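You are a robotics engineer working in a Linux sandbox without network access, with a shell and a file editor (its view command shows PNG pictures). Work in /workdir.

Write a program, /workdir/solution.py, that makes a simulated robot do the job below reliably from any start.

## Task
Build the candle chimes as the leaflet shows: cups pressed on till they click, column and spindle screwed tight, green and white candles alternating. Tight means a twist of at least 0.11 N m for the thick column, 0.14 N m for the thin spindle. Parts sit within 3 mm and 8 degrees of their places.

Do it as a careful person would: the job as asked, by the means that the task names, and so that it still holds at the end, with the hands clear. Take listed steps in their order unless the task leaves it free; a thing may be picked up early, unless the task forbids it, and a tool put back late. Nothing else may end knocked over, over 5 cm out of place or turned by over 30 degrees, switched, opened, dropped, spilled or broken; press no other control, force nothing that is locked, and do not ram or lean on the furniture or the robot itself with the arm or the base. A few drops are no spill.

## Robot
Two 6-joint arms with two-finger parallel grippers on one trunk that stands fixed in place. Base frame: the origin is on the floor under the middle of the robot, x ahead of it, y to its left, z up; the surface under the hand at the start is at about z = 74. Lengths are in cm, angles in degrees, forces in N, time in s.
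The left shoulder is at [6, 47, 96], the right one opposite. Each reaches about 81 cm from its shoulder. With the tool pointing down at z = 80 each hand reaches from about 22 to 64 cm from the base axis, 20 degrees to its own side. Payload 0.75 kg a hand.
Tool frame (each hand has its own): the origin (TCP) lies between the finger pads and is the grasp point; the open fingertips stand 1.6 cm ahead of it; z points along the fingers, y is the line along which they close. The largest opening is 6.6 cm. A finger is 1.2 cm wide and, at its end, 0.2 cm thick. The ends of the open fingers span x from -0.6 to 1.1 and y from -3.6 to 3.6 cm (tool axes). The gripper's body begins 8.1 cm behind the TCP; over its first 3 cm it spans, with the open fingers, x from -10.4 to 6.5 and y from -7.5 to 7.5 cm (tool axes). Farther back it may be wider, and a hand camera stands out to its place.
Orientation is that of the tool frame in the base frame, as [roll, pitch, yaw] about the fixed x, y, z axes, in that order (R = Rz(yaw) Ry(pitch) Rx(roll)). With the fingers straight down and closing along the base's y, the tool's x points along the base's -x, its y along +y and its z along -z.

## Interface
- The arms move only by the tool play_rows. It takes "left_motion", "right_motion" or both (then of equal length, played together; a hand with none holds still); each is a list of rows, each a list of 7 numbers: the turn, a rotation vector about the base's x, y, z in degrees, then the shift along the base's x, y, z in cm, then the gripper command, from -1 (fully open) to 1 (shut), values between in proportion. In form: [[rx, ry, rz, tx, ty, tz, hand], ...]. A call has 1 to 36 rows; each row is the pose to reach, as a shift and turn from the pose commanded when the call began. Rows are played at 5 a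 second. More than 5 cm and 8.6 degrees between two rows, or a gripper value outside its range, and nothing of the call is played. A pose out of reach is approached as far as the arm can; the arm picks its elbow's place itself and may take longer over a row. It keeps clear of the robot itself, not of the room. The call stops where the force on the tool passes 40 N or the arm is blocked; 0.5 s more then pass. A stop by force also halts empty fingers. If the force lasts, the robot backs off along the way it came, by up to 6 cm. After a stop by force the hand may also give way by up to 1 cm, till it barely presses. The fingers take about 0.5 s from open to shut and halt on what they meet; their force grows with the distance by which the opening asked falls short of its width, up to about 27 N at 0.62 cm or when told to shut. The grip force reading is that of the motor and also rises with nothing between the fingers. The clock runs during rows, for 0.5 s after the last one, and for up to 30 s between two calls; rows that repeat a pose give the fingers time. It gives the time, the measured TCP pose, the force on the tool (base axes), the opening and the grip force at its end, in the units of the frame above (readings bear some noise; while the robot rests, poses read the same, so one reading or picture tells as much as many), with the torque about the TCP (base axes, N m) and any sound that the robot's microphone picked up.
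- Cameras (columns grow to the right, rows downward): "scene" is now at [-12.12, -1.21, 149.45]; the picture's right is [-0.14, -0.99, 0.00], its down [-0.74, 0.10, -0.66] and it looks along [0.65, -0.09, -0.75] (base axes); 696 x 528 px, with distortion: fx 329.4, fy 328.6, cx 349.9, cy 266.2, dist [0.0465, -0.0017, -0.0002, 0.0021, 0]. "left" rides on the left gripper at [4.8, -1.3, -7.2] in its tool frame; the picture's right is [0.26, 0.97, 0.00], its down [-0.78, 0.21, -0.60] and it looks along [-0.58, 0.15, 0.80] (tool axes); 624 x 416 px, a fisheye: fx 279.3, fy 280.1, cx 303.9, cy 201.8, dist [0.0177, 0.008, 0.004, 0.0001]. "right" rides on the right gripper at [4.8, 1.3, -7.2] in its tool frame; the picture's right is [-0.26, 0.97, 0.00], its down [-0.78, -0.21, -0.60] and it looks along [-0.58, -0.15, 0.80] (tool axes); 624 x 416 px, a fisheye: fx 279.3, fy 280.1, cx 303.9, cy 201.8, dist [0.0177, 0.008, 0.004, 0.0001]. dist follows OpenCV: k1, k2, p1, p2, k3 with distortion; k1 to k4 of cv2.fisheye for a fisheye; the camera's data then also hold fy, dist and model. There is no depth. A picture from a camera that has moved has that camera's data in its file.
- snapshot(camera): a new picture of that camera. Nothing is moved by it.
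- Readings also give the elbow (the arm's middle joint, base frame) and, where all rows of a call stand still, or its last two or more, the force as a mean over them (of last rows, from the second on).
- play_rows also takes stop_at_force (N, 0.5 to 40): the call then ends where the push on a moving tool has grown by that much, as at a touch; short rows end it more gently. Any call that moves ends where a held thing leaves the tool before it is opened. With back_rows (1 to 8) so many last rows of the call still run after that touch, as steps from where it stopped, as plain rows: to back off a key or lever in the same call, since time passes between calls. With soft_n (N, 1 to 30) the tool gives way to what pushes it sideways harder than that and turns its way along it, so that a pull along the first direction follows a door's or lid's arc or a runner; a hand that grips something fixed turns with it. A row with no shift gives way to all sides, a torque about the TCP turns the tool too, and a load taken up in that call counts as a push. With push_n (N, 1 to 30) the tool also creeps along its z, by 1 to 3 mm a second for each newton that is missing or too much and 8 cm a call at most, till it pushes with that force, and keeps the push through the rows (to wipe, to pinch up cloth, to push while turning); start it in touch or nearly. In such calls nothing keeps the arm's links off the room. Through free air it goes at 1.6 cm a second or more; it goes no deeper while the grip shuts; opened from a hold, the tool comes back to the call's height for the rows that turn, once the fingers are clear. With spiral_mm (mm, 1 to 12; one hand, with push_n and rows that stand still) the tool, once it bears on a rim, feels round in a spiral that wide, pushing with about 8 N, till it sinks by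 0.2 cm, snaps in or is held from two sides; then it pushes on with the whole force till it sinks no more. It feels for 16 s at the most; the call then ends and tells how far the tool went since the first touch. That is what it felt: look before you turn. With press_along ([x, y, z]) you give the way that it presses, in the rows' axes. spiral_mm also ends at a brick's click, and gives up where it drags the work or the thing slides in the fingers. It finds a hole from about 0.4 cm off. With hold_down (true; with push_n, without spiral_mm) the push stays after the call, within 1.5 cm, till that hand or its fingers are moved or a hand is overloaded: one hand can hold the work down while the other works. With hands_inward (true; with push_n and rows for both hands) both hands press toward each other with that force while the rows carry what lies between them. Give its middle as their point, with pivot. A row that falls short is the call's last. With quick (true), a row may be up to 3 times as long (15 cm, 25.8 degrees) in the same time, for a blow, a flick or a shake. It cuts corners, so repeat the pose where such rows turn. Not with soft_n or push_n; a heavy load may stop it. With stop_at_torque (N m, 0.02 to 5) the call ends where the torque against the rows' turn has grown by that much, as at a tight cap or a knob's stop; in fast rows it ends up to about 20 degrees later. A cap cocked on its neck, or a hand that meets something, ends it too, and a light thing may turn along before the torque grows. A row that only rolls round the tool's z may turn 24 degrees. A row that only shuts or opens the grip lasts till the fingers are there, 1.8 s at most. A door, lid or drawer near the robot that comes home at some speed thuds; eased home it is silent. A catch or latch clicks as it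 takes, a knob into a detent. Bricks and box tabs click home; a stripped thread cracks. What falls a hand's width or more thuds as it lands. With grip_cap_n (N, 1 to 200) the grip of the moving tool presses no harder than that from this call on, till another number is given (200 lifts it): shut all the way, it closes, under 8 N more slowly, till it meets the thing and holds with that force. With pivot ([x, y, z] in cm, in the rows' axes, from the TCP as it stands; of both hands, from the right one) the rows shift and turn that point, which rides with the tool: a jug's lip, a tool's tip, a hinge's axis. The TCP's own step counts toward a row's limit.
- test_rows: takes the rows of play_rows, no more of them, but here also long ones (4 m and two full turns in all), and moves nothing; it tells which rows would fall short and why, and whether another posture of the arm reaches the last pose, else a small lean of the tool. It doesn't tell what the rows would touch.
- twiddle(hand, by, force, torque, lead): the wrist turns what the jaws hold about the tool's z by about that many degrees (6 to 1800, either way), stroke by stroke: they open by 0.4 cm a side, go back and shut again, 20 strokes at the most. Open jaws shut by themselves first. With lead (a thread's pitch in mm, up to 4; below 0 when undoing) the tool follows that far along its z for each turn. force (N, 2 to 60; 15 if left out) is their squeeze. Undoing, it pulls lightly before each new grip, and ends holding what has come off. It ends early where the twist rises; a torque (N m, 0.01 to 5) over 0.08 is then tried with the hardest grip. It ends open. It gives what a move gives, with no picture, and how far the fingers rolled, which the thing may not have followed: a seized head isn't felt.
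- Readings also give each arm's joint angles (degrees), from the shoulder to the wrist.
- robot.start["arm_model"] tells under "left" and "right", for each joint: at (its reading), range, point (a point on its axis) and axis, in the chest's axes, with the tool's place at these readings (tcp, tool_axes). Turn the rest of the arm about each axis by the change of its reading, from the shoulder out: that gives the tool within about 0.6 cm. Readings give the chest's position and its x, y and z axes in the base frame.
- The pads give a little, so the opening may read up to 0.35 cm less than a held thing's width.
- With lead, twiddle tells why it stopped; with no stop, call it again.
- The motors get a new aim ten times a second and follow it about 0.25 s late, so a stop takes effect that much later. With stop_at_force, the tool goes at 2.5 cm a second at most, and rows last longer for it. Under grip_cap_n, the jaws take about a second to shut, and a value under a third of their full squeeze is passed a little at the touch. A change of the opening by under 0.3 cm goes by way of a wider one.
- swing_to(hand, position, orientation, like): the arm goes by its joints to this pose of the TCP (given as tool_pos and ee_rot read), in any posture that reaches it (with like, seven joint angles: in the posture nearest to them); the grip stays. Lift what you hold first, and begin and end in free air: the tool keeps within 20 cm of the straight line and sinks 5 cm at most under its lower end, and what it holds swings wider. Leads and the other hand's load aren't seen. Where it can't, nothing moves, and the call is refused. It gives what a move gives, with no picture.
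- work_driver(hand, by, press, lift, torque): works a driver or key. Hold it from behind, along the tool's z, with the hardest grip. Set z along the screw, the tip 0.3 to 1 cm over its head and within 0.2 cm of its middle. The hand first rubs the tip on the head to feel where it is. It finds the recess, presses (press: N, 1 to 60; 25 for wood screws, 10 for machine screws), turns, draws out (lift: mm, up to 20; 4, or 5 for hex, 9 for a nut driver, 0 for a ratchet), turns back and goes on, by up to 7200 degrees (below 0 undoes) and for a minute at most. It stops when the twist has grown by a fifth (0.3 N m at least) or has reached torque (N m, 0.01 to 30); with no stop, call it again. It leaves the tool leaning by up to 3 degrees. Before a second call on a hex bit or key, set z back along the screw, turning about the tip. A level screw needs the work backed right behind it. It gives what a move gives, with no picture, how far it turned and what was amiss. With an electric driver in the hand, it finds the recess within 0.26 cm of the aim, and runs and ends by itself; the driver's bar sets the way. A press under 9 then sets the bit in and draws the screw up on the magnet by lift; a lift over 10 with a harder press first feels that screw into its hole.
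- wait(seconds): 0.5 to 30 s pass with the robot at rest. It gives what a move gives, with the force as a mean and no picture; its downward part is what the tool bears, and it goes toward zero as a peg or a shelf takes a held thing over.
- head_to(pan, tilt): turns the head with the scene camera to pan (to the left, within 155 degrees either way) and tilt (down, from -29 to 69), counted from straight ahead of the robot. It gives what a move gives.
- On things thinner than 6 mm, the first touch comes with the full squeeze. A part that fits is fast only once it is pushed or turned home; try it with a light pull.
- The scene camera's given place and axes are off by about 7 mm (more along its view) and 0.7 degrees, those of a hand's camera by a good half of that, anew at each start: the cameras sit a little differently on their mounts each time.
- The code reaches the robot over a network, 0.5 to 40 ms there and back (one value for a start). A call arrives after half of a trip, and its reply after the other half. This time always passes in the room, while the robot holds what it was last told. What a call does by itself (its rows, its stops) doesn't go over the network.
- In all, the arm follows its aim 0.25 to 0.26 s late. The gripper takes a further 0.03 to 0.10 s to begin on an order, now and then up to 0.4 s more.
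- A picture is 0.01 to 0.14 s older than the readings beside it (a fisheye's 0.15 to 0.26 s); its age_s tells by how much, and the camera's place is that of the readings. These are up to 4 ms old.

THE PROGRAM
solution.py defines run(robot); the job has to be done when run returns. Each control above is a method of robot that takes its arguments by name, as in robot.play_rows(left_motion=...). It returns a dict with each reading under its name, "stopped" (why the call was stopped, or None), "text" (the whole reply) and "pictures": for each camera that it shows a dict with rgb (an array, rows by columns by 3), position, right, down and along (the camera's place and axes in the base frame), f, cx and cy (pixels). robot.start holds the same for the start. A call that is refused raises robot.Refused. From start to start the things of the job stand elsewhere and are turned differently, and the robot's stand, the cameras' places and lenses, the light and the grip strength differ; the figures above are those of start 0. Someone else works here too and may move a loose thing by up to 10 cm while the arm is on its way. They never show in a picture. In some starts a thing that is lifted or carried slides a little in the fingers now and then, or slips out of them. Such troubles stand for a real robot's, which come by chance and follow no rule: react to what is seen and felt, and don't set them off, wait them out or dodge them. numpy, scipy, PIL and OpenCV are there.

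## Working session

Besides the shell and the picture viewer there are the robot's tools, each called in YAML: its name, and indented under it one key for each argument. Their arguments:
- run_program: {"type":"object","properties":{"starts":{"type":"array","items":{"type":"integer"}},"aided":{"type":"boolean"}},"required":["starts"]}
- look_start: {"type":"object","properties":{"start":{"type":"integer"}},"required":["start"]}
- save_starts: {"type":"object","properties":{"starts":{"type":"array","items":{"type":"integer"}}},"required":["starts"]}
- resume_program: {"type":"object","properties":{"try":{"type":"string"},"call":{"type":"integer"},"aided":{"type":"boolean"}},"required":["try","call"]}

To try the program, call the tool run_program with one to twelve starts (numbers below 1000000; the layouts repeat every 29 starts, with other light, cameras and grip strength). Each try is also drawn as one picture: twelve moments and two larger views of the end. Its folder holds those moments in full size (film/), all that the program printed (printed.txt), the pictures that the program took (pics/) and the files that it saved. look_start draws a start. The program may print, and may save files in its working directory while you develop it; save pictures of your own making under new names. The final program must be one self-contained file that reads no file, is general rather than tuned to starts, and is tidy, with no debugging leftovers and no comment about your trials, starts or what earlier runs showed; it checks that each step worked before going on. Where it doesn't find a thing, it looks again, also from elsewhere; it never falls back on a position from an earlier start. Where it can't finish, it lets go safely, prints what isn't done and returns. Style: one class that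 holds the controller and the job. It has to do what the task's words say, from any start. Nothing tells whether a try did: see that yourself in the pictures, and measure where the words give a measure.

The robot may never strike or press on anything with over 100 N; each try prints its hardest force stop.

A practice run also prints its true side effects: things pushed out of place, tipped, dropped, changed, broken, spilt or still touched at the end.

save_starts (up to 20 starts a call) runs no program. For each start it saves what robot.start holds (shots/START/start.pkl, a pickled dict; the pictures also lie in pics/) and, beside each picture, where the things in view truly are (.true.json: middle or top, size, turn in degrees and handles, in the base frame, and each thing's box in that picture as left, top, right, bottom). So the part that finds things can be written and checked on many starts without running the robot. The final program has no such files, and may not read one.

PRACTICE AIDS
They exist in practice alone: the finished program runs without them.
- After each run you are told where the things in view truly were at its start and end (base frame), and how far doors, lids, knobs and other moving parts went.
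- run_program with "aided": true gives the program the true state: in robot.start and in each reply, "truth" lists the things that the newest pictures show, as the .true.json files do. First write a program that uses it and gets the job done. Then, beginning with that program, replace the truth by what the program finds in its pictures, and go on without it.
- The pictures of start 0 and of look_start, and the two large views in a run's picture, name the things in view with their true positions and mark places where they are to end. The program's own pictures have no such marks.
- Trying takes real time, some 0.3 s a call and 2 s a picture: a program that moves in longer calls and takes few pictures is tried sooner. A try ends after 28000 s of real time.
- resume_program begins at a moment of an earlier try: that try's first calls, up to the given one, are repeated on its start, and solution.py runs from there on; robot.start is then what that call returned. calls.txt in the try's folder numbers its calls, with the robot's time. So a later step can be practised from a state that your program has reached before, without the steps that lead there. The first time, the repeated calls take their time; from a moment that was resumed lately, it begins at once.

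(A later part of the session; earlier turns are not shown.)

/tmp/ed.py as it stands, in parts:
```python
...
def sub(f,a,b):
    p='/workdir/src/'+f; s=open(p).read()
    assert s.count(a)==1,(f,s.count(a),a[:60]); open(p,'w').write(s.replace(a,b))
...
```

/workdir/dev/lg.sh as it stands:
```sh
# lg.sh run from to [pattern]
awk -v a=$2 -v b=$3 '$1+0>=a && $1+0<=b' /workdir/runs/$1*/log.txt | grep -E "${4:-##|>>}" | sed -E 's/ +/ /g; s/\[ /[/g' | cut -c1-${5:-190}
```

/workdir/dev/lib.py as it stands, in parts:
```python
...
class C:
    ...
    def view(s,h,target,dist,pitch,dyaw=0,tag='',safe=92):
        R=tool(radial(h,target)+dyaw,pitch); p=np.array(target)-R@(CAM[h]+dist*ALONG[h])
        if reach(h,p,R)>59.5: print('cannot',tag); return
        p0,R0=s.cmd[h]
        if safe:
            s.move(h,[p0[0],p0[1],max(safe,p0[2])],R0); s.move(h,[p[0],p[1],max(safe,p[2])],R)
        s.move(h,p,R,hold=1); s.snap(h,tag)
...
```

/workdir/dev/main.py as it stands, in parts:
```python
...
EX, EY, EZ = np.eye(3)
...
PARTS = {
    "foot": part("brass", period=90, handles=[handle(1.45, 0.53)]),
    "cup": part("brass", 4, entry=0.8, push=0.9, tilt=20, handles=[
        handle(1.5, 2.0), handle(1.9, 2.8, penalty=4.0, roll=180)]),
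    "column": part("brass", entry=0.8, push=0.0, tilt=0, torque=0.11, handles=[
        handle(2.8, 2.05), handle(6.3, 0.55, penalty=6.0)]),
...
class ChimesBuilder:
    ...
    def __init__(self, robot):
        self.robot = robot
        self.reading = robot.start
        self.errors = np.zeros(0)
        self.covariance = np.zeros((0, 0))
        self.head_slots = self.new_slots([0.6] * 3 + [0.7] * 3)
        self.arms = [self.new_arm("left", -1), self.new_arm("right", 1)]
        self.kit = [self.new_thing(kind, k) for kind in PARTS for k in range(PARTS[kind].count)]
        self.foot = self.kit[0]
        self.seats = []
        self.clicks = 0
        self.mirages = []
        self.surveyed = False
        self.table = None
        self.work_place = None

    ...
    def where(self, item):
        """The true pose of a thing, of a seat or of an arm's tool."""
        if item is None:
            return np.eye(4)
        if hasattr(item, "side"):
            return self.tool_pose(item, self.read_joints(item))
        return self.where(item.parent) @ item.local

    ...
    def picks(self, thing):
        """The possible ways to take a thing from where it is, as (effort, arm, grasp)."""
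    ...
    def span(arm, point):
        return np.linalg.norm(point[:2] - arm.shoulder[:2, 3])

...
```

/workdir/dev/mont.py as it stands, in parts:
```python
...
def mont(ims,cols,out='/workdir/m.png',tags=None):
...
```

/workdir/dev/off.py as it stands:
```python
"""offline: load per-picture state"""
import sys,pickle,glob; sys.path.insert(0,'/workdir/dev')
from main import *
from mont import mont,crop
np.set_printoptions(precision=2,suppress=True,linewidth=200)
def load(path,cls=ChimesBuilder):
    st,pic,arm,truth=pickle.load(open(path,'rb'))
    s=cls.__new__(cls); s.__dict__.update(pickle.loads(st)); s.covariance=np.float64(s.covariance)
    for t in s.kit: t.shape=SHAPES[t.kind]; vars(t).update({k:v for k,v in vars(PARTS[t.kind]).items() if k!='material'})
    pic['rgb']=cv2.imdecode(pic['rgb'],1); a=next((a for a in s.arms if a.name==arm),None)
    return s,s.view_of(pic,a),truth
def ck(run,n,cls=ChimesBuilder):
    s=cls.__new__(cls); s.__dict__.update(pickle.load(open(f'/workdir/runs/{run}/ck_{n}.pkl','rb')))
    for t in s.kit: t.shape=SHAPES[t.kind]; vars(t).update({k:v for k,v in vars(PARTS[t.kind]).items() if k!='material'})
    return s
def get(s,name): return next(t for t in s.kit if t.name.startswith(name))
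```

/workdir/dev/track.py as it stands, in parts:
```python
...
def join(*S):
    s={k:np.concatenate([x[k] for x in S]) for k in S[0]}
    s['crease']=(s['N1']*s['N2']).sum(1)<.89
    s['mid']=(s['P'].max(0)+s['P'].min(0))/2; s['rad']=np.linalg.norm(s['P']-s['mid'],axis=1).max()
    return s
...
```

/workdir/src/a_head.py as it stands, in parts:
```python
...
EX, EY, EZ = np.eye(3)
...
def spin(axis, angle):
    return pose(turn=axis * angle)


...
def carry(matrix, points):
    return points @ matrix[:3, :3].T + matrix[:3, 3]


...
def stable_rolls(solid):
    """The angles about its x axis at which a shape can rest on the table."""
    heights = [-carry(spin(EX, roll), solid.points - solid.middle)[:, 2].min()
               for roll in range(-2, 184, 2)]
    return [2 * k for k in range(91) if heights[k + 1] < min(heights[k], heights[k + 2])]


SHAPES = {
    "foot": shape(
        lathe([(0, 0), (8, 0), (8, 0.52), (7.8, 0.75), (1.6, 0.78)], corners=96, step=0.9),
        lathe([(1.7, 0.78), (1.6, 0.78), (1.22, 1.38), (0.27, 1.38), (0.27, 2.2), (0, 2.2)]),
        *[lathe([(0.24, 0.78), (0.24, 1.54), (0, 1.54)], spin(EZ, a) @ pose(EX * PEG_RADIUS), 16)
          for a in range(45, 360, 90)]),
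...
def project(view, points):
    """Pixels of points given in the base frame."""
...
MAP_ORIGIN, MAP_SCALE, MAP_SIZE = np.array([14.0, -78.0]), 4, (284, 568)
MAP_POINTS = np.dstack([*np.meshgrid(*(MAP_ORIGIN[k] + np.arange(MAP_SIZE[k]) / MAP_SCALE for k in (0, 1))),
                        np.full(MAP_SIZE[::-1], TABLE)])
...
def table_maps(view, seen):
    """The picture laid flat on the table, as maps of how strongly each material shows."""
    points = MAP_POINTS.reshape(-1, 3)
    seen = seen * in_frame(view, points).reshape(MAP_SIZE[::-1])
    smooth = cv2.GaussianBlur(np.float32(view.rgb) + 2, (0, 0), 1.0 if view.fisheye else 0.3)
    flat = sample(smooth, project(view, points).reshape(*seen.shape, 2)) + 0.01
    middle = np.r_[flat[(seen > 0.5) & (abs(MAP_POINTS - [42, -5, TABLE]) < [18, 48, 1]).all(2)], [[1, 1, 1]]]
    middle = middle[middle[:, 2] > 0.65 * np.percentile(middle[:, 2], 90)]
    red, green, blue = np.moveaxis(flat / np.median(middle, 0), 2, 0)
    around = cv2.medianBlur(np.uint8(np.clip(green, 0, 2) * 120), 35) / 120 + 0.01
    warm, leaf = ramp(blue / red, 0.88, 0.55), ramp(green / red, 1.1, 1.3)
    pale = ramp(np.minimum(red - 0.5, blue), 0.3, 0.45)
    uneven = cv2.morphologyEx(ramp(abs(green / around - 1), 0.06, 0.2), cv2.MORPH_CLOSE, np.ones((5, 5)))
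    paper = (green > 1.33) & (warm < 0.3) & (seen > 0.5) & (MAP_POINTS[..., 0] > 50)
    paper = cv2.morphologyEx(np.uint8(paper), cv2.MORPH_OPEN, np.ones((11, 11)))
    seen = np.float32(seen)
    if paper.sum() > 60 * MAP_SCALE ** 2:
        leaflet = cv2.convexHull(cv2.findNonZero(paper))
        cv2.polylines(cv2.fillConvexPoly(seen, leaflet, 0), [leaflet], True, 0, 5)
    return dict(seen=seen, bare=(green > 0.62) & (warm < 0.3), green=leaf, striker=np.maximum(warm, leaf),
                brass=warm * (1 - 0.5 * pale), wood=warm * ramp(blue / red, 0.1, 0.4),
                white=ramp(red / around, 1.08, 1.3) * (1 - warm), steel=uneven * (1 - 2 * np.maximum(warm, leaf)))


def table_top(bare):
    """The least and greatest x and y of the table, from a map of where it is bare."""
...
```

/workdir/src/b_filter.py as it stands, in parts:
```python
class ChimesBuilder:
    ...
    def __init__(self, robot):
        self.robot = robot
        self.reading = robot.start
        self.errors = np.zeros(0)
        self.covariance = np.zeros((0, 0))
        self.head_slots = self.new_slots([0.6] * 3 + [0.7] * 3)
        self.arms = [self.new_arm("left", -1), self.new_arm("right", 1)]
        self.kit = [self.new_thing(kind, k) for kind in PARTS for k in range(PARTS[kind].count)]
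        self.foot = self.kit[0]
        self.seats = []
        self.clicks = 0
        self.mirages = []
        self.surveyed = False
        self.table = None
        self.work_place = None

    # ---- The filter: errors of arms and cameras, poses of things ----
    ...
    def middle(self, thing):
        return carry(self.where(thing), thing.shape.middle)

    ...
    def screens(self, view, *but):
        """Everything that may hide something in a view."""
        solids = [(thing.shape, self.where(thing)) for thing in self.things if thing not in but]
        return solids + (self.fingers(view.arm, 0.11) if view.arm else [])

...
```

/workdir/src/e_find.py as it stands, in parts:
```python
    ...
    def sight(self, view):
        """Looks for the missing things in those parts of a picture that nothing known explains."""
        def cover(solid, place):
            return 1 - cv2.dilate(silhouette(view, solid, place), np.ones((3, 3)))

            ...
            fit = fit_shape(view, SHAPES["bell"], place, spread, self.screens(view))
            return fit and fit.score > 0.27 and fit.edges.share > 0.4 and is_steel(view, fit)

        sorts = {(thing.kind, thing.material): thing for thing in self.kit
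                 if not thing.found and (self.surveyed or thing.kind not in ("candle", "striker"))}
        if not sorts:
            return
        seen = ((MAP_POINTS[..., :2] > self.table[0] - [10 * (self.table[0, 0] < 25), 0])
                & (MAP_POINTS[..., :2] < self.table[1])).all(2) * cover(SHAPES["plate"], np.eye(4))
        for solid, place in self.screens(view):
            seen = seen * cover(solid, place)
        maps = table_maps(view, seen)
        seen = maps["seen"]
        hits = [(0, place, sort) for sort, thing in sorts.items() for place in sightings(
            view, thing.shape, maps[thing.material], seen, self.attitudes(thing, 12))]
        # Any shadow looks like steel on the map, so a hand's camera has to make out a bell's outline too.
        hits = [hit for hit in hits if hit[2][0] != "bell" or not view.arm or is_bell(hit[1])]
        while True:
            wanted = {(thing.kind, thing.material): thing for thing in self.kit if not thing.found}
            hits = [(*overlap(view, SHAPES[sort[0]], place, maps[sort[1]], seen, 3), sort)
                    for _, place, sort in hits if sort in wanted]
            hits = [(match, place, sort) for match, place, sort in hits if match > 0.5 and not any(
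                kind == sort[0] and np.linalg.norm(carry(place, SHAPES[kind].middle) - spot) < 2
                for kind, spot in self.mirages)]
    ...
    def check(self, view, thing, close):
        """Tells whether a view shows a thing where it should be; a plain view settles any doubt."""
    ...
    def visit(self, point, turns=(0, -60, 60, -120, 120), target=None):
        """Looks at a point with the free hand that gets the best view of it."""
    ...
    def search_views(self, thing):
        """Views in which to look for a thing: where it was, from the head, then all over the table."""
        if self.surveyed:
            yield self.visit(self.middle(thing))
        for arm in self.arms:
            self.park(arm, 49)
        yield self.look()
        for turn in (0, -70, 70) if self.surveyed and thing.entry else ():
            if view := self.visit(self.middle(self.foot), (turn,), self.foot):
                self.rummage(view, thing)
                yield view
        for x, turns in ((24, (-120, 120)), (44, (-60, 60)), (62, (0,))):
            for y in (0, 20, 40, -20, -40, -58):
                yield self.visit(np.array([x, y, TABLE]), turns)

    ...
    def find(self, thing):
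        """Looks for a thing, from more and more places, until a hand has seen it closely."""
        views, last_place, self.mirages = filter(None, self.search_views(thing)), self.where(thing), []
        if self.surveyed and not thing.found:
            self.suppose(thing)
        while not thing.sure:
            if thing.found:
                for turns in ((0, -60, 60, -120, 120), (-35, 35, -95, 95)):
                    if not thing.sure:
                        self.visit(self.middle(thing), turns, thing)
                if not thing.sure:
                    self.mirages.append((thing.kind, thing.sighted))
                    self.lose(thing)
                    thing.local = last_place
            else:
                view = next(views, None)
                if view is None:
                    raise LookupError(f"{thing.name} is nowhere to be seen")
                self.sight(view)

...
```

View /workdir/m.png

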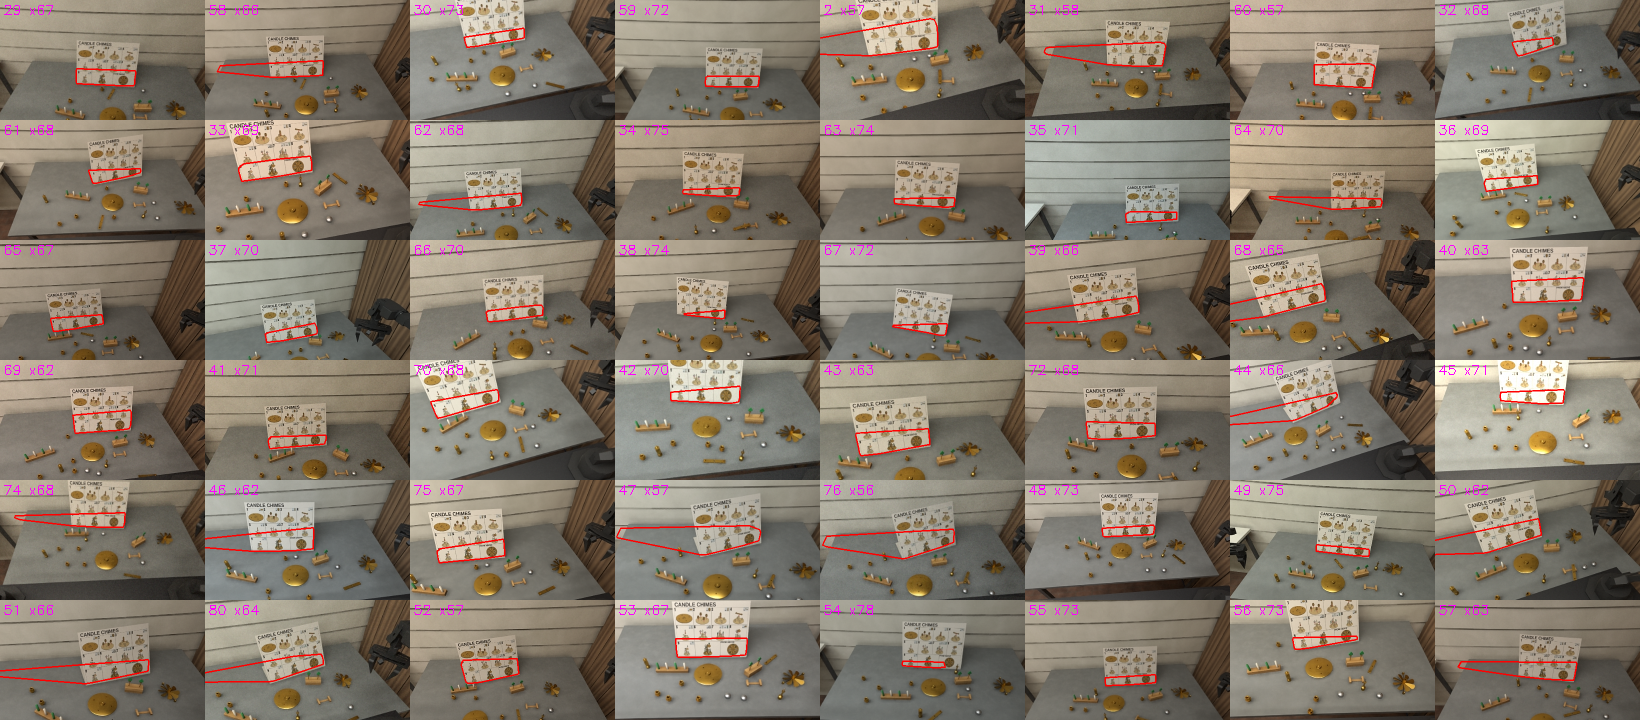

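```bash
cd /workdir/dev; export OMP_NUM_THREADS=1; cat > /tmp/e.py <<'E'
import sys; sys.path.insert(0,'/workdir/dev')
from ed import *
sub('a_head.py','''    """The picture laid flat on the table, as maps of how strongly each material shows."""''','''    """The picture laid flat on the table, as maps of how strongly each material shows.

    The leaflet, whose drawings look like parts, is left out and given as an upright block.
    """''')
sub('a_head.py','''    paper = (green > 1.33) & (warm < 0.3) & (seen > 0.5) & (MAP_POINTS[..., 0] > 50)
    paper = cv2.morphologyEx(np.uint8(paper), cv2.MORPH_OPEN, np.ones((11, 11)))
    seen = np.float32(seen)
    if paper.sum() > 60 * MAP_SCALE ** 2:
        leaflet = cv2.convexHull(cv2.findNonZero(paper))
        cv2.polylines(cv2.fillConvexPoly(seen, leaflet, 0), [leaflet], True, 0, 5)
    return dict(seen=seen, bare=(green > 0.62) & (warm < 0.3), green=leaf, striker=np.maximum(warm, leaf),
''','''    behind = (seen > 0.5) & (MAP_POINTS[..., 0] > 50) & (abs(MAP_POINTS[..., 1] + 5) < 42)
    paper = np.uint8((green > 1.33) & (warm < 0.3) & behind)
    paper = cv2.morphologyEx(paper, cv2.MORPH_OPEN, np.ones((11, 11)))
    seen, leaflets = np.float32(seen), []
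    if paper.sum() > 60 * MAP_SCALE ** 2:
        hull = cv2.convexHull(cv2.findNonZero(paper))
        cv2.polylines(cv2.fillConvexPoly(seen, hull, 0), [hull], True, 0, 5)
        corners = MAP_POINTS[hull[:, 0, 1], hull[:, 0, 0]]
        leaflets.append(SimpleNamespace(corners=np.r_[corners, corners + 25 * EZ][None]))
    return dict(seen=seen, leaflets=leaflets, bare=(green > 0.62) & (warm < 0.3),
                green=leaf, striker=np.maximum(warm, leaf),
''')
sub('e_find.py','''                & (MAP_POINTS[..., :2] < self.table[1])).all(2) * cover(SHAPES["plate"], np.eye(4))
        for solid, place in self.screens(view):
            seen = seen * cover(solid, place)
        maps = table_maps(view, seen)
        seen = maps["seen"]
''','''                & (MAP_POINTS[..., :2] < self.table[1])).all(2)
        for solid, place in self.screens(view) + [(wall, np.eye(4)) for wall in self.walls]:
            seen = seen * cover(solid, place)
        maps = table_maps(view, seen)
        seen = maps["seen"]
        if not view.arm:
            self.walls += maps["leaflets"]
''')
sub('b_filter.py','''        self.table = None
''','''        self.table = None
        self.walls = [SHAPES["plate"]]
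''')
E
python3 /tmp/e.py; sh build.sh
sed -i "s/^    pic\['rgb'\]=cv2.imdecode/    s.__dict__.setdefault('walls',[SHAPES['plate']])\n&/" off.py
cat > t23.py <<'E'
from off import *
out=pickle.load(open('/tmp/heads.pkl','rb')); ims=[];tags=[]
for st,(p,v) in sorted(out.items(),key=lambda kv:kv[0]%29):
    tb=table_top(table_maps(v,1)['bare']); seen=((MAP_POINTS[...,:2]>tb[0])&(MAP_POINTS[...,:2]<tb[1])).all(2)
    L=table_maps(v,seen)['leaflets']; im=v.rgb.copy()
    if L:
        h=L[0].corners[0]; h=h[:len(h)//2]; cv2.polylines(im,[np.int32(project(v,h))],True,(255,0,0),2); tags.append('%d x%.0f'%(st,h[:,0].min()))
    else: tags.append('%d none'%st)
    if st==76: W=L
    if st in(58,2,31,62,64,39,68,44,74,46,47,76,50,51,80,57) or not L: ims.append(cv2.resize(im[80:320,150:560],(205,120),interpolation=cv2.INTER_AREA))
    else: tags.pop()
for n in (9,63,107):
    s,v,tr=load(f'/workdir/runs/045_start76/ov/{n:04d}.pkl'); s.walls+=W; c=get(s,'cup 1'); print(c.found,end=' '); s.sight(v); print(c.found,s.middle(c))
mont(ims,8,tags=tags)
E
python3 t23.py
```

```text
False False [0.  0.  1.4]
False False [ 62.16 -11.65  75.4 ]
False False [69.6  -9.19 75.44]
```

View /workdir/m.png

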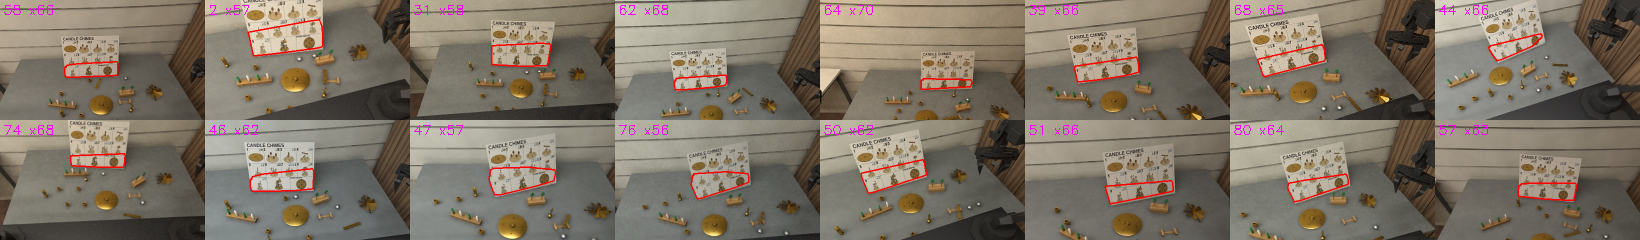

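```bash
cd /workdir/dev; export OMP_NUM_THREADS=1; cat > /tmp/e.py <<'E'
import sys; sys.path.insert(0,'/workdir/dev')
from ed import *
sub('e_find.py','''        if self.surveyed:
            yield self.visit(self.middle(thing))
        for arm in self.arms:''','''        self.mirages = []
        if self.surveyed:
            yield self.visit(self.middle(thing))
        for arm in self.arms:''')
sub('e_find.py','''        views, last_place, self.mirages = filter(None, self.search_views(thing)), self.where(thing), []
''','''        views = filter(None, itertools.chain(self.search_views(thing), self.search_views(thing)))
        last_place = self.where(thing)
''')
E
python3 /tmp/e.py; sh build.sh; sh lg.sh 045_start68 585 640 '##|>>|striker 1' 170 | tail -22; cat > t24.py <<'E'
from off import *
print(stable_rolls(SHAPES['striker']))
for r,n in (('68',621),('72',620)):
    s,v,tr=load(f'/workdir/runs/045_start{r}/ov/{n:04d}.pkl'); t=get(s,'striker 1'); s.check(v,t,True)
    print(s.where(t),[(a.name,s.span(a,s.middle(t))) for a in s.arms]); P=s.picks(t); print(len(P),[(round(e,1),a.name,g.tilt,g.width) for e,a,g in P[:5]])
E
python3 t24.py
```

```text
591 ## SAY Trying again: the fingers have missed striker 1.
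595 fit ok sc 0.72 sur 6.3 vis 1.00 d 24 [2.19 -0.58 5.93 1.58 0.39 -0.02] striker 1 est [54.72 -37.83 74.33] yaw -34.1 lean 88.1 | true [54.6, -37.6, 74.8] 149.0 96
595 ## take right striker 1 tilt 48 w 2.4 [-5.97 36.84 111.39 76.85 32.08 46.36] t=988
597 fit ok sc 0.76 sur 8.9 vis 1.00 d 17 [2.19 -2.82 3.9 -0.48 0.25 0.29] striker 1 est [54.41 -37.78 74.55] yaw -30.9 lean 90.3 | true [54.6, -37.6, 74.8] 149.0 96
599 fit ok sc 0.70 sur 1.5 vis 1.00 d 15 [-0.96 -1.59 0.25 -0.01 0.03 -0.06] striker 1 est [54.41 -37.78 74.58] yaw -30.7 lean 90.2 | true [54.6, -37.6, 74.8] 149.0 96
607 ## SAY Trying again: the fingers have missed striker 1.
611 fit BAD sc 0.08 sur 6.9 vis 1.00 d 22 [0.28 -0.16 -3.66 -1.46 1.05 -0.07] striker 1 est [54.41 -37.77 74.58] yaw -30.7 lean 90.2 | true [54.6, -33.2, 74.8] -177.0 96
613 fit BAD sc 0.09 sur 8.0 vis 1.00 d 20 [0.55 -0.34 -3.75 -1.21 1.51 -0.09] striker 1 est [54.41 -37.77 74.58] yaw -30.7 lean 90.2 | true [54.6, -33.2, 74.8] -177.0 96
613 ## lose striker 1 est [54.41 -37.77 74.58] yaw -30.7 lean 90.2 | true [54.6, -33.2, 74.8] -177.0 96 t=1027
615 ## sight 0s striker[55. -33.]86 t=1033
617 fit ok sc 0.76 sur 1.9 vis 1.00 d 22 [6.8 3.5 -0.46 0.5 0.07 -0.04] striker 1 est [54.97 -33.23 73.93] yaw -0.2 lean 92.8 | true [54.6, -33.2, 74.8] -177.0 96
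617 ## lose striker 1 est [54.54 -33.24 74.66] yaw -0.3 lean 92.4 | true [54.6, -33.2, 74.8] -177.0 96 t=1036
619 ## sight 1s striker[55. -33.]86 t=1041
621 fit ok sc 0.79 sur 8.0 vis 1.00 d 21 [8.62 4.05 -8.74 0.99 0.14 0.39] striker 1 est [54.84 -33.2 74.18] yaw 1.6 lean 94.9 | true [54.6, -33.2, 74.8] -177.0 96
621 ## SAY Cannot go on: no hand can bring striker 1 to its seat.
624 ## SAY Not done: striker 1.
[0, 86, 180]
[[  0.99   0.1    0.02  54.41]
 [  0.03  -0.08  -1.   -28.7 ]
 [ -0.1    0.99  -0.08  75.11]
 [  0.     0.     0.     1.  ]] [('left', np.float64(93.72994394867602)), ('right', np.float64(50.408839564696564))]
0 []
[[ -0.13   0.08   0.99  54.31]
 [  0.98  -0.16   0.14 -36.2 ]
 [  0.17   0.98  -0.05  74.92]
 [  0.     0.     0.     1.  ]] [('left', np.float64(98.00095636951963)), ('right', np.float64(54.0019789160245))]
0 []
```

```bash
cd /workdir; cat dev/drop.py; grep -h '>>' runs/0[234]*/log.txt | sed -E 's/^[0-9]+ +//; s/[0-9.-]+//g' | sort | uniq -c | sort -rn | cut -c1-170 | head -14
```

```text
from run import *
import run
class Drop(R):
    kinds=('candle','striker','bar')
    def pick(s,arm,t,g):
        d=s.__dict__.setdefault('dropped',[])
        if t.kind in s.kinds and t.kind not in d:
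            rng=np.random.default_rng(s.robot.n); s.take(arm,t,g); d.append(t.kind); s.rise(arm,4.5 if t.parent else 3)
            if t.kind!='bar':
                s.rise(arm,2); ss=s.table_seats(t,[arm],arm); p=ss[rng.integers(len(ss))][1].local[:3,3]+EZ*rng.uniform(3,7)
                s.travel(arm,pose(p-s.where(t)[:3,3])@s.where(arm))
            a=rng.uniform(0,360); w=spin(EZ,a)[:3,0]
            s.line(arm,nudged(s.where(arm),np.r_[w*(10 if t.kind in('bar','wheel') else 35 if t.kind=='bell' else 6),0,0,0]))
            s.grip(arm,g.width+2); s.rise(arm,3); s.grip(arm,0); print('NODROP'); s.grip(arm,6); s.rise(arm,5); s.grip(arm,0)
        super().pick(arm,t,g)
def go(robot,ck=None,**k): run.go(robot,ck,limit=3500,cls=Drop,**k)
    235 >> ['heard: snap']
    203 >> ['stops so far: , the hardest at  N']
    105 >> ['stopped in row  (left hand): the torque grew by the amount asked; the commanded pose is now the measured one']
     40 >> ['stopped in row  (right hand): the torque grew by the amount asked; the commanded pose is now the measured one']
     14 >> ['stopped in row  (right hand): the force on the tool passed its limit at  N (the readings are from after the stop); the commanded pose is now the measured one
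     13 >> ['heard: pop']
      7 >> ['stopped in row  (left hand): the held thing left the tool; the commanded pose is now the measured one']
      6 >> ['heard: thud']
      5 >> ['right hand out of reach, approached as far as the arm can: row  (row : joint  at its end ( is at the shoulder); short by  cm and  degrees)']
      3 >> ['stopped in row  (right hand): the held thing left the tool; the commanded pose is now the measured one']
      2 >> ["stopped in row  (right hand): the force on the tool changed by as much as was asked; the commanded pose now lies on the row's line, as far along as the tool 
      1 >> ['stops so far: , the hardest at  N', 'stopped in row  (right hand): the force on the tool passed its limit at  N (the readings are from after the stop); the c
      1 >> ['stops so far: , the hardest at  N', 'stopped in row  (left hand): the force on the tool passed its limit at  N (the readings are from after the stop); the co
      1 >> ['stopped in row  (left hand): the force on the tool passed its limit at  N (the readings are from after the stop); the commanded pose is now the measured one'
```

```bash
cd /workdir; python3 - <<'E'
import glob,re
seen=set(); full=set()
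for r in sorted(glob.glob('runs/0*')):
    try: L=open(r+'/log.txt').read().split('\n')
    except Exception: continue
    k=0; last=''
    for i,l in enumerate(L):
        if '## take ' in l: k+=1; last=' '.join(l.split()[3:6])+' '+l.split()[-1]
        if 'held thing left' in l or 'thud' in l or ('is not where it was' in l and re.search(r'## (taken|picked|lower )',''.join([x for x in L[max(0,i-25):i] if '##' in x][-1:]))): print(r[5:],l.split()[0],k,last,l.split(None,2)[2][:60])
E
```

```text
013_start18 48 0  ['heard: thud', 'fingers rolled: 150.0', 'strokes: 2', 'stop
031_start2 152 6 left cup 4 t=297 ['stopped in row 1 (left hand): the held thing left the tool
032_start32 91 4 right cup 4 t=176 SAY Trying again: cup 4 is not where it was.
032_start49 42 1 right bell 1 t=90 SAY Trying again: bell 1 is not where it was.
032_start49 58 2 left foot 1 t=108 SAY Trying again: bell 1 is not where it was.
032_start49 61 2 left foot 1 t=108 SAY Trying again: bell 1 is not where it was.
032_start49 64 2 left foot 1 t=108 SAY Trying again: bell 1 is not where it was.
032_start49 67 2 left foot 1 t=108 SAY Trying again: bell 1 is not where it was.
032_start49 70 2 left foot 1 t=108 SAY Trying again: bell 1 is not where it was.
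032_start49 73 2 left foot 1 t=108 SAY Trying again: bell 1 is not where it was.
032_start49 76 2 left foot 1 t=108 SAY Trying again: bell 1 is not where it was.
032_start49 79 2 left foot 1 t=108 SAY Trying again: bell 1 is not where it was.
032_start49 82 2 left foot 1 t=108 SAY Trying again: bell 1 is not where it was.
032_start49 85 2 left foot 1 t=108 SAY Trying again: bell 1 is not where it was.
032_start49 88 2 left foot 1 t=108 SAY Trying again: bell 1 is not where it was.
032_start49 91 2 left foot 1 t=108 SAY Trying again: bell 1 is not where it was.
037_start48 398 13 right bell 2 t=662 ['stopped in row 6 (right hand): the held thing left the too
038_start31 146 7 right cup 1 t=254 ['stopped in row 12 (right hand): the held thing left the to
038_start39 369 19 left column 1 t=559 ['stopped in row 2 (left hand): the held thing left the tool
040_start42 715 21 right wheel 1 t=901 ['heard: thud']
040_start44 571 20 right striker 1 t=876 ['heard: thud']
040_start51 218 8 right bar 1 t=353 SAY Trying again: bar 1 is not where it was.
040_start53 394 14 right bell 1 t=631 ['stopped in row 8 (right hand): the held thing left the too
041_start50 113 6 left cup 4 t=212 ['stopped in row 9 (left hand): the held thing left the tool
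041_start53 64 3 left cup 3 t=127 ['stopped in row 13 (left hand): the held thing left the too
041_start80 53 1 right cup 4 t=135 ['heard: thud', 'stopped in row 17 (right hand): the held th
042_start61 350 12 right bell 2 t=599 ['heard: thud']
042_start62 354 12 right bell 1 t=626 ['heard: thud']
042_start63 98 5 left cup 3 t=201 ['heard: thud']
042_start64 165 8 right spindle 1 t=301 SAY Trying again: spindle 1 is not where it was.
042_start64 247 10 left column 1 t=406 ['stopped in row 7 (left hand): the held thing left the tool
042_start65 103 5 left cup 4 t=209 ['stopped in row 9 (left hand): the held thing left the tool
042_start66 513 19 left bell 2 t=992 ['heard: thud']
042_start66 514 19 left bell 2 t=992 ['heard: thud, thud']
045_start68 108 5 left cup 2 t=192 ['stopped in row 2 (left hand): the held thing left the tool
```

```bash
cd /workdir/dev; export OMP_NUM_THREADS=1; cat > t25.py <<'E'
from off import *
def rolls(solid):
    size=np.ptp(solid.corners,axis=1).prod(1); c=size@solid.corners.mean(1)/size.sum()
    heights = [-carry(spin(EX, roll), solid.points - c)[:, 2].min() for roll in range(-2, 184, 2)]
    return c,[2 * k for k in range(91) if heights[k + 1] < min(heights[k], heights[k + 2])]
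for k in PARTS:
    if PARTS[k].entry: print(k,stable_rolls(SHAPES[k]),rolls(SHAPES[k]))
import re,collections
C=collections.defaultdict(collections.Counter)
for r in glob.glob('/workdir/runs/0[34]*/log.txt'):
    S=set()
    for l in open(r):
        m=re.search(r'## lose (\w+) .*true \[\S+ \S+ (\S+)\] \S+ (\d+)',l) or re.search(r'fit ok .* (\w+) \d est.*true \[\S+ \S+ (\S+)\] \S+ (\d+)',l)
        if m and int(m[3])>30 and float(m[2])<75.6: S.add((m[1],int(m[3])))
    for a,b in S: C[a][b]+=1
for k in C: print(k,C[k].most_common(5))
E
python3 t25.py; cat ../src/c_motion.py
```

```text
cup [0, 66, 104, 180] (array([-0.  , -0.  ,  1.41]), [0, 66, 104, 180])
column [0, 90, 180] (array([-0.  , -0.  ,  3.09]), [0, 90, 180])
bar [0, 118, 180] (array([-0.  ,  0.  ,  0.34]), [0, 90, 116, 180])
spindle [0, 94] (array([-0.  ,  0.  ,  2.15]), [0, 92])
bell [0, 136, 180] (array([-0.  ,  0.  ,  0.97]), [0, 136, 180])
candle [0, 90, 180] (array([-0. , -0. ,  3.1]), [0, 90, 180])
wheel [0, 180] (array([0.  , 0.  , 0.81]), [0, 90, 156, 180])
striker [0, 86, 180] (array([-0. , -0. ,  6.6]), [0, 96, 180])
candle [(90, 3), (98, 1)]
column [(91, 3), (99, 1)]
cup [(68, 7), (103, 7), (180, 3), (102, 2), (93, 1)]
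striker [(96, 4), (82, 1), (91, 1)]
bar [(90, 4), (120, 3)]
bell [(135, 2), (136, 1)]

    # ---- Moving the arms ----

    @staticmethod
    def trail(arm, joints, way):
        """How far weight and friction keep the joints from their aim; way is -1, 0 or 1 for each."""
        load = weight_torques(joints)
        sag = np.array([0, 0.13, 0, 0, 0.03, 0]) + np.array([0, 0.167, 0.09, 0, 0.3, 0]) * load
        drag = np.array([0.16, 0.51, 0.15, 0.2, 0.22, 0.16]) + np.array([0, 0.083, 0.09, 0, 0, 0]) * abs(load)
        share = (np.asarray(way) + 1) / 2
        return sag - drag * way + arm.trail[0] * (1 - share) + arm.trail[1] * share

    def holding_aim(self, arm):
        """The aim that keeps an arm where it is without pushing."""
        joints = self.read_joints(arm)
        return joints - self.trail(arm, joints, 0)

    def fade(self, arm, before):
        """What was learnt about the tool's error at one posture counts for less at another."""
        keep = np.exp(-np.abs(self.read_joints(arm) - before).sum() / 60)
        slots = arm.slots[-6:]
        self.errors[slots] *= keep
        self.covariance[slots, :] *= keep
        self.covariance[:, slots] *= keep
        self.covariance[slots, slots] += (1.1 - keep ** 2) * arm.deviations[-6:] ** 2

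    def load(self, arm):
        return next(iter(self.riders(arm)), None)

    def play(self, arm, aims, **options):
        """Sends joint aims as rows; tells whether they were all played."""
        aims, load = list(aims), self.load(arm)
        arm.parked = 0
        while aims:
            before, origin = self.read_joints(arm), link_poses(arm.side, arm.aim)[-1]
            count = 1
            while count < min(36, len(aims)) and np.abs(aims[count] - arm.aim)[[0, 3, 5]].sum() < 170:
                count += 1
            rows = [[*twist_between(origin, link_poses(arm.side, aim)[-1]).tolist(),
                     1 - 2 * arm.opening / FULL_OPENING] for aim in aims[:count]]
            self.reading = self.robot.play_rows(**{arm.name + "_motion": rows}, **options)
            arm.aim, aims = aims[count - 1], aims[count:]
            self.fade(arm, before)
            heard = str(self.reading.get("heard"))
            self.clicks += heard.count("snap") - heard.count("pop")
            cut_short = self.reading["stopped"] or "out of reach" in self.reading["text"]
            if cut_short:
                arm.aim, arm.in_step = self.holding_aim(arm), False
            if load and not arm.opening and self.opening(arm) < 0.15:
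                self.lose(load)
                raise RuntimeError(f"{load.name} has left the fingers")
            if cut_short:
                return False
        return True

    def swing(self, arm, joints):
        """Goes to an aim given outright, so that later rows count from a known pose."""
        aim = joints - self.trail(arm, joints, 0)
        tool = arm.shoulder @ link_poses(arm.side, aim)[-1]
        angles = [heading(tool[2, :0:-1][1:]), -np.degrees(np.arcsin(tool[2, 0])), heading(tool[:2, 0])]
        self.reading = self.robot.swing_to(hand=arm.name, position=tool[:3, 3].tolist(),
                                           orientation=[float(a) for a in angles],
                                           like=np.insert(aim, 2, 0).tolist())
        arm.aim, arm.in_step = aim, True

    def follow(self, arm, path, free=True, rest=2, **options):
        """Leads the joints along a path with their friction made up for, then lets them rest."""
        path = np.array([self.read_joints(arm), *path])
        steps = np.diff(path, axis=0)
        ways = np.clip(steps * len(steps) / 0.08, -1, 1)
        aims = [joints - self.trail(arm, joints, way) for joints, way in zip(path, [ways[0], *ways])]
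        if np.abs(steps[0]).max() > 3:
            del aims[0]
        done = self.play(arm, self.in_rows(arm, aims + aims[-1:] * rest), **options)
        if done and free and rest:
            miss = np.clip(self.read_joints(arm) - path[-1], -0.5, 0.5)
            for row, way in enumerate((-1, 1)):
                arm.trail[row] += 0.25 * miss * (way * steps[-3:].sum(0) > 0.6) * (ways[-1] == way)
        return done

    @staticmethod
    def in_rows(arm, aims):
        """Puts more aims between those that are too far apart for one row."""
        result = [arm.aim]
        for aim in aims:
            last = result[-1]
            step = twist_between(link_poses(arm.side, last)[-1], link_poses(arm.side, aim)[-1])
            limit = 8.3 if np.abs(aim - last)[:5].max() > 1e-6 else 23.5
            turn = max(np.linalg.norm(step[:3]), *abs(aim - last))
            count = int(max(turn / limit, np.linalg.norm(step[3:]) / 4.8)) + 1
            result += [last + (aim - last) * (k + 1) / count for k in range(count)]
        return result[1:]

    def line(self, arm, goal, pace=1.0, **options):
        """Moves the tool straight to a true pose, by pace cm a row."""
        start = self.where(arm)
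        twist = twist_between(start, goal)
        count = int(max(np.linalg.norm(twist[3:]) / pace, np.linalg.norm(twist[:3]) / 5)) + 1
        return self.follow(arm, [self.joints_for(arm, nudged(start, twist * (k + 1) / count))
                                 for k in range(count)], **options)

    def settle(self, arm, goal, within, tries=5, pace=1.0, upright=0.5):
        """Repeats a move until the tool rests close to the goal; upright weighs a miss in height."""
        for _ in range(tries):
            miss = twist_between(self.where(arm), goal)
            if np.linalg.norm(miss * [0.05, 0.05, 0.05, 1, 1, upright]) < within:
                break
            if not self.line(arm, goal, pace, rest=1):
                raise RuntimeError(f"the {arm.name} arm was stopped near its goal")

    def travel(self, arm, goal):
        """Goes to a pose in free air by the lowest clear way, with the other arm out of the way."""
        self.park(self.arms[arm.side < 0])
        self.cross(arm, goal)

    def park(self, arm, aside=39):
        """Draws an arm back until its hand is at least so far to its own side."""
        if arm.parked < aside:
            tool = downward((26, -aside * arm.side, 104), 0)
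            wrist = np.clip(self.read_joints(arm)[5], -100, 100) - self.joints_for(arm, tool)[5]
            self.cross(arm, tool @ spin(EZ, wrist * arm.side))
            arm.parked = aside

    def cross(self, arm, goal):
        """Up, across and down; what turn of the wrist does not fit into that is made on the way."""
        def joints_at(tool, height):
            # Where the arm cannot get so high with the tool as it is, the tool leans outward.
            axis = unit(np.cross((tool - arm.shoulder)[:3, 3], EZ))
            for angle in range(0, 60, 2):
                joints = self.joints_for(arm, nudged(tool, np.r_[axis * angle, 0, 0, height - tool[2, 3]]))
                if joints[2] > JOINT_LOW[2] - 3:
                    break
            return np.clip(joints, JOINT_LOW - 3, JOINT_HIGH + 3)

        def is_clear(tool):
            if load and (box_distance(load.shape.bounds[None], tool @ load.local, points) < 2.2
                         or lowest_point(load.shape, tool @ load.local) < TABLE + 0.9):
                return False
            return (self.clearance(arm, tool, opening, points) > 2.2
                    and carry(tool, BODY_CORNERS)[:, 2].min() > TABLE + 1.8)

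        if not arm.in_step:
            self.swing(arm, self.read_joints(arm))
        start, load = self.where(arm), self.load(arm)
        points, opening = self.obstacles(load), max(arm.opening, self.opening(arm))
        lowest = min(start[2, 3], goal[2, 3])
        for level in np.arange(lowest, 112, 1.5):
            heights = np.maximum(level, [start[2, 3], goal[2, 3]])
            first, last = joints_at(start, heights[0]), joints_at(goal, heights[1])
            rows = int(np.max(abs(last - first)[:5] / [2, 2.5, 4, 7, 7])) + 3
            extra = np.eye(6)[5] * (last - first - np.clip(last - first, -5 * rows, 5 * rows))
            shares = np.linspace(0, 1, rows)
            way = [first + share * extra for share in np.linspace(0, 1, int(abs(extra[5]) / 22 + 0.9), False)]
            way += [first + extra + (share - np.sin(2 * np.pi * share) / 12) * (last - first - extra)
                    for share in shares]
            tools = [self.tool_pose(arm, joints) for joints in way]
            dip = heights.min() - min(tool[2, 3] for tool in tools)
            if dip < 0.5 * (1 + level - lowest) and all(map(is_clear, tools)):
                break
        up = [joints_at(start, z) for z in np.arange(heights[0], start[2, 3], -3)[::-1]]
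        down = [joints_at(goal, z) for z in np.arange(goal[2, 3], heights[1], 2.5)[::-1]]
        if not self.follow(arm, up + way[1:] + down, rest=1):
            raise RuntimeError(f"the {arm.name} arm was stopped on its way")

    def rise(self, arm, height, pace=1.5):
        self.line(arm, raised(self.where(arm), height), pace, rest=1)

    def roll(self, arm, angle, **options):
        """Turns the last joint alone; a greater angle is clockwise from above."""
        if not arm.in_step and arm.opening:
            self.swing(arm, self.read_joints(arm))
        aim = np.r_[arm.aim[:5], angle * arm.side]
        return self.play(arm, self.in_rows(arm, [aim, aim] if arm.opening else [aim]), **options)

    def grip(self, arm, opening):
        arm.opening = opening
        self.play(arm, [self.holding_aim(arm)] * 2)
        return self.opening(arm)
```

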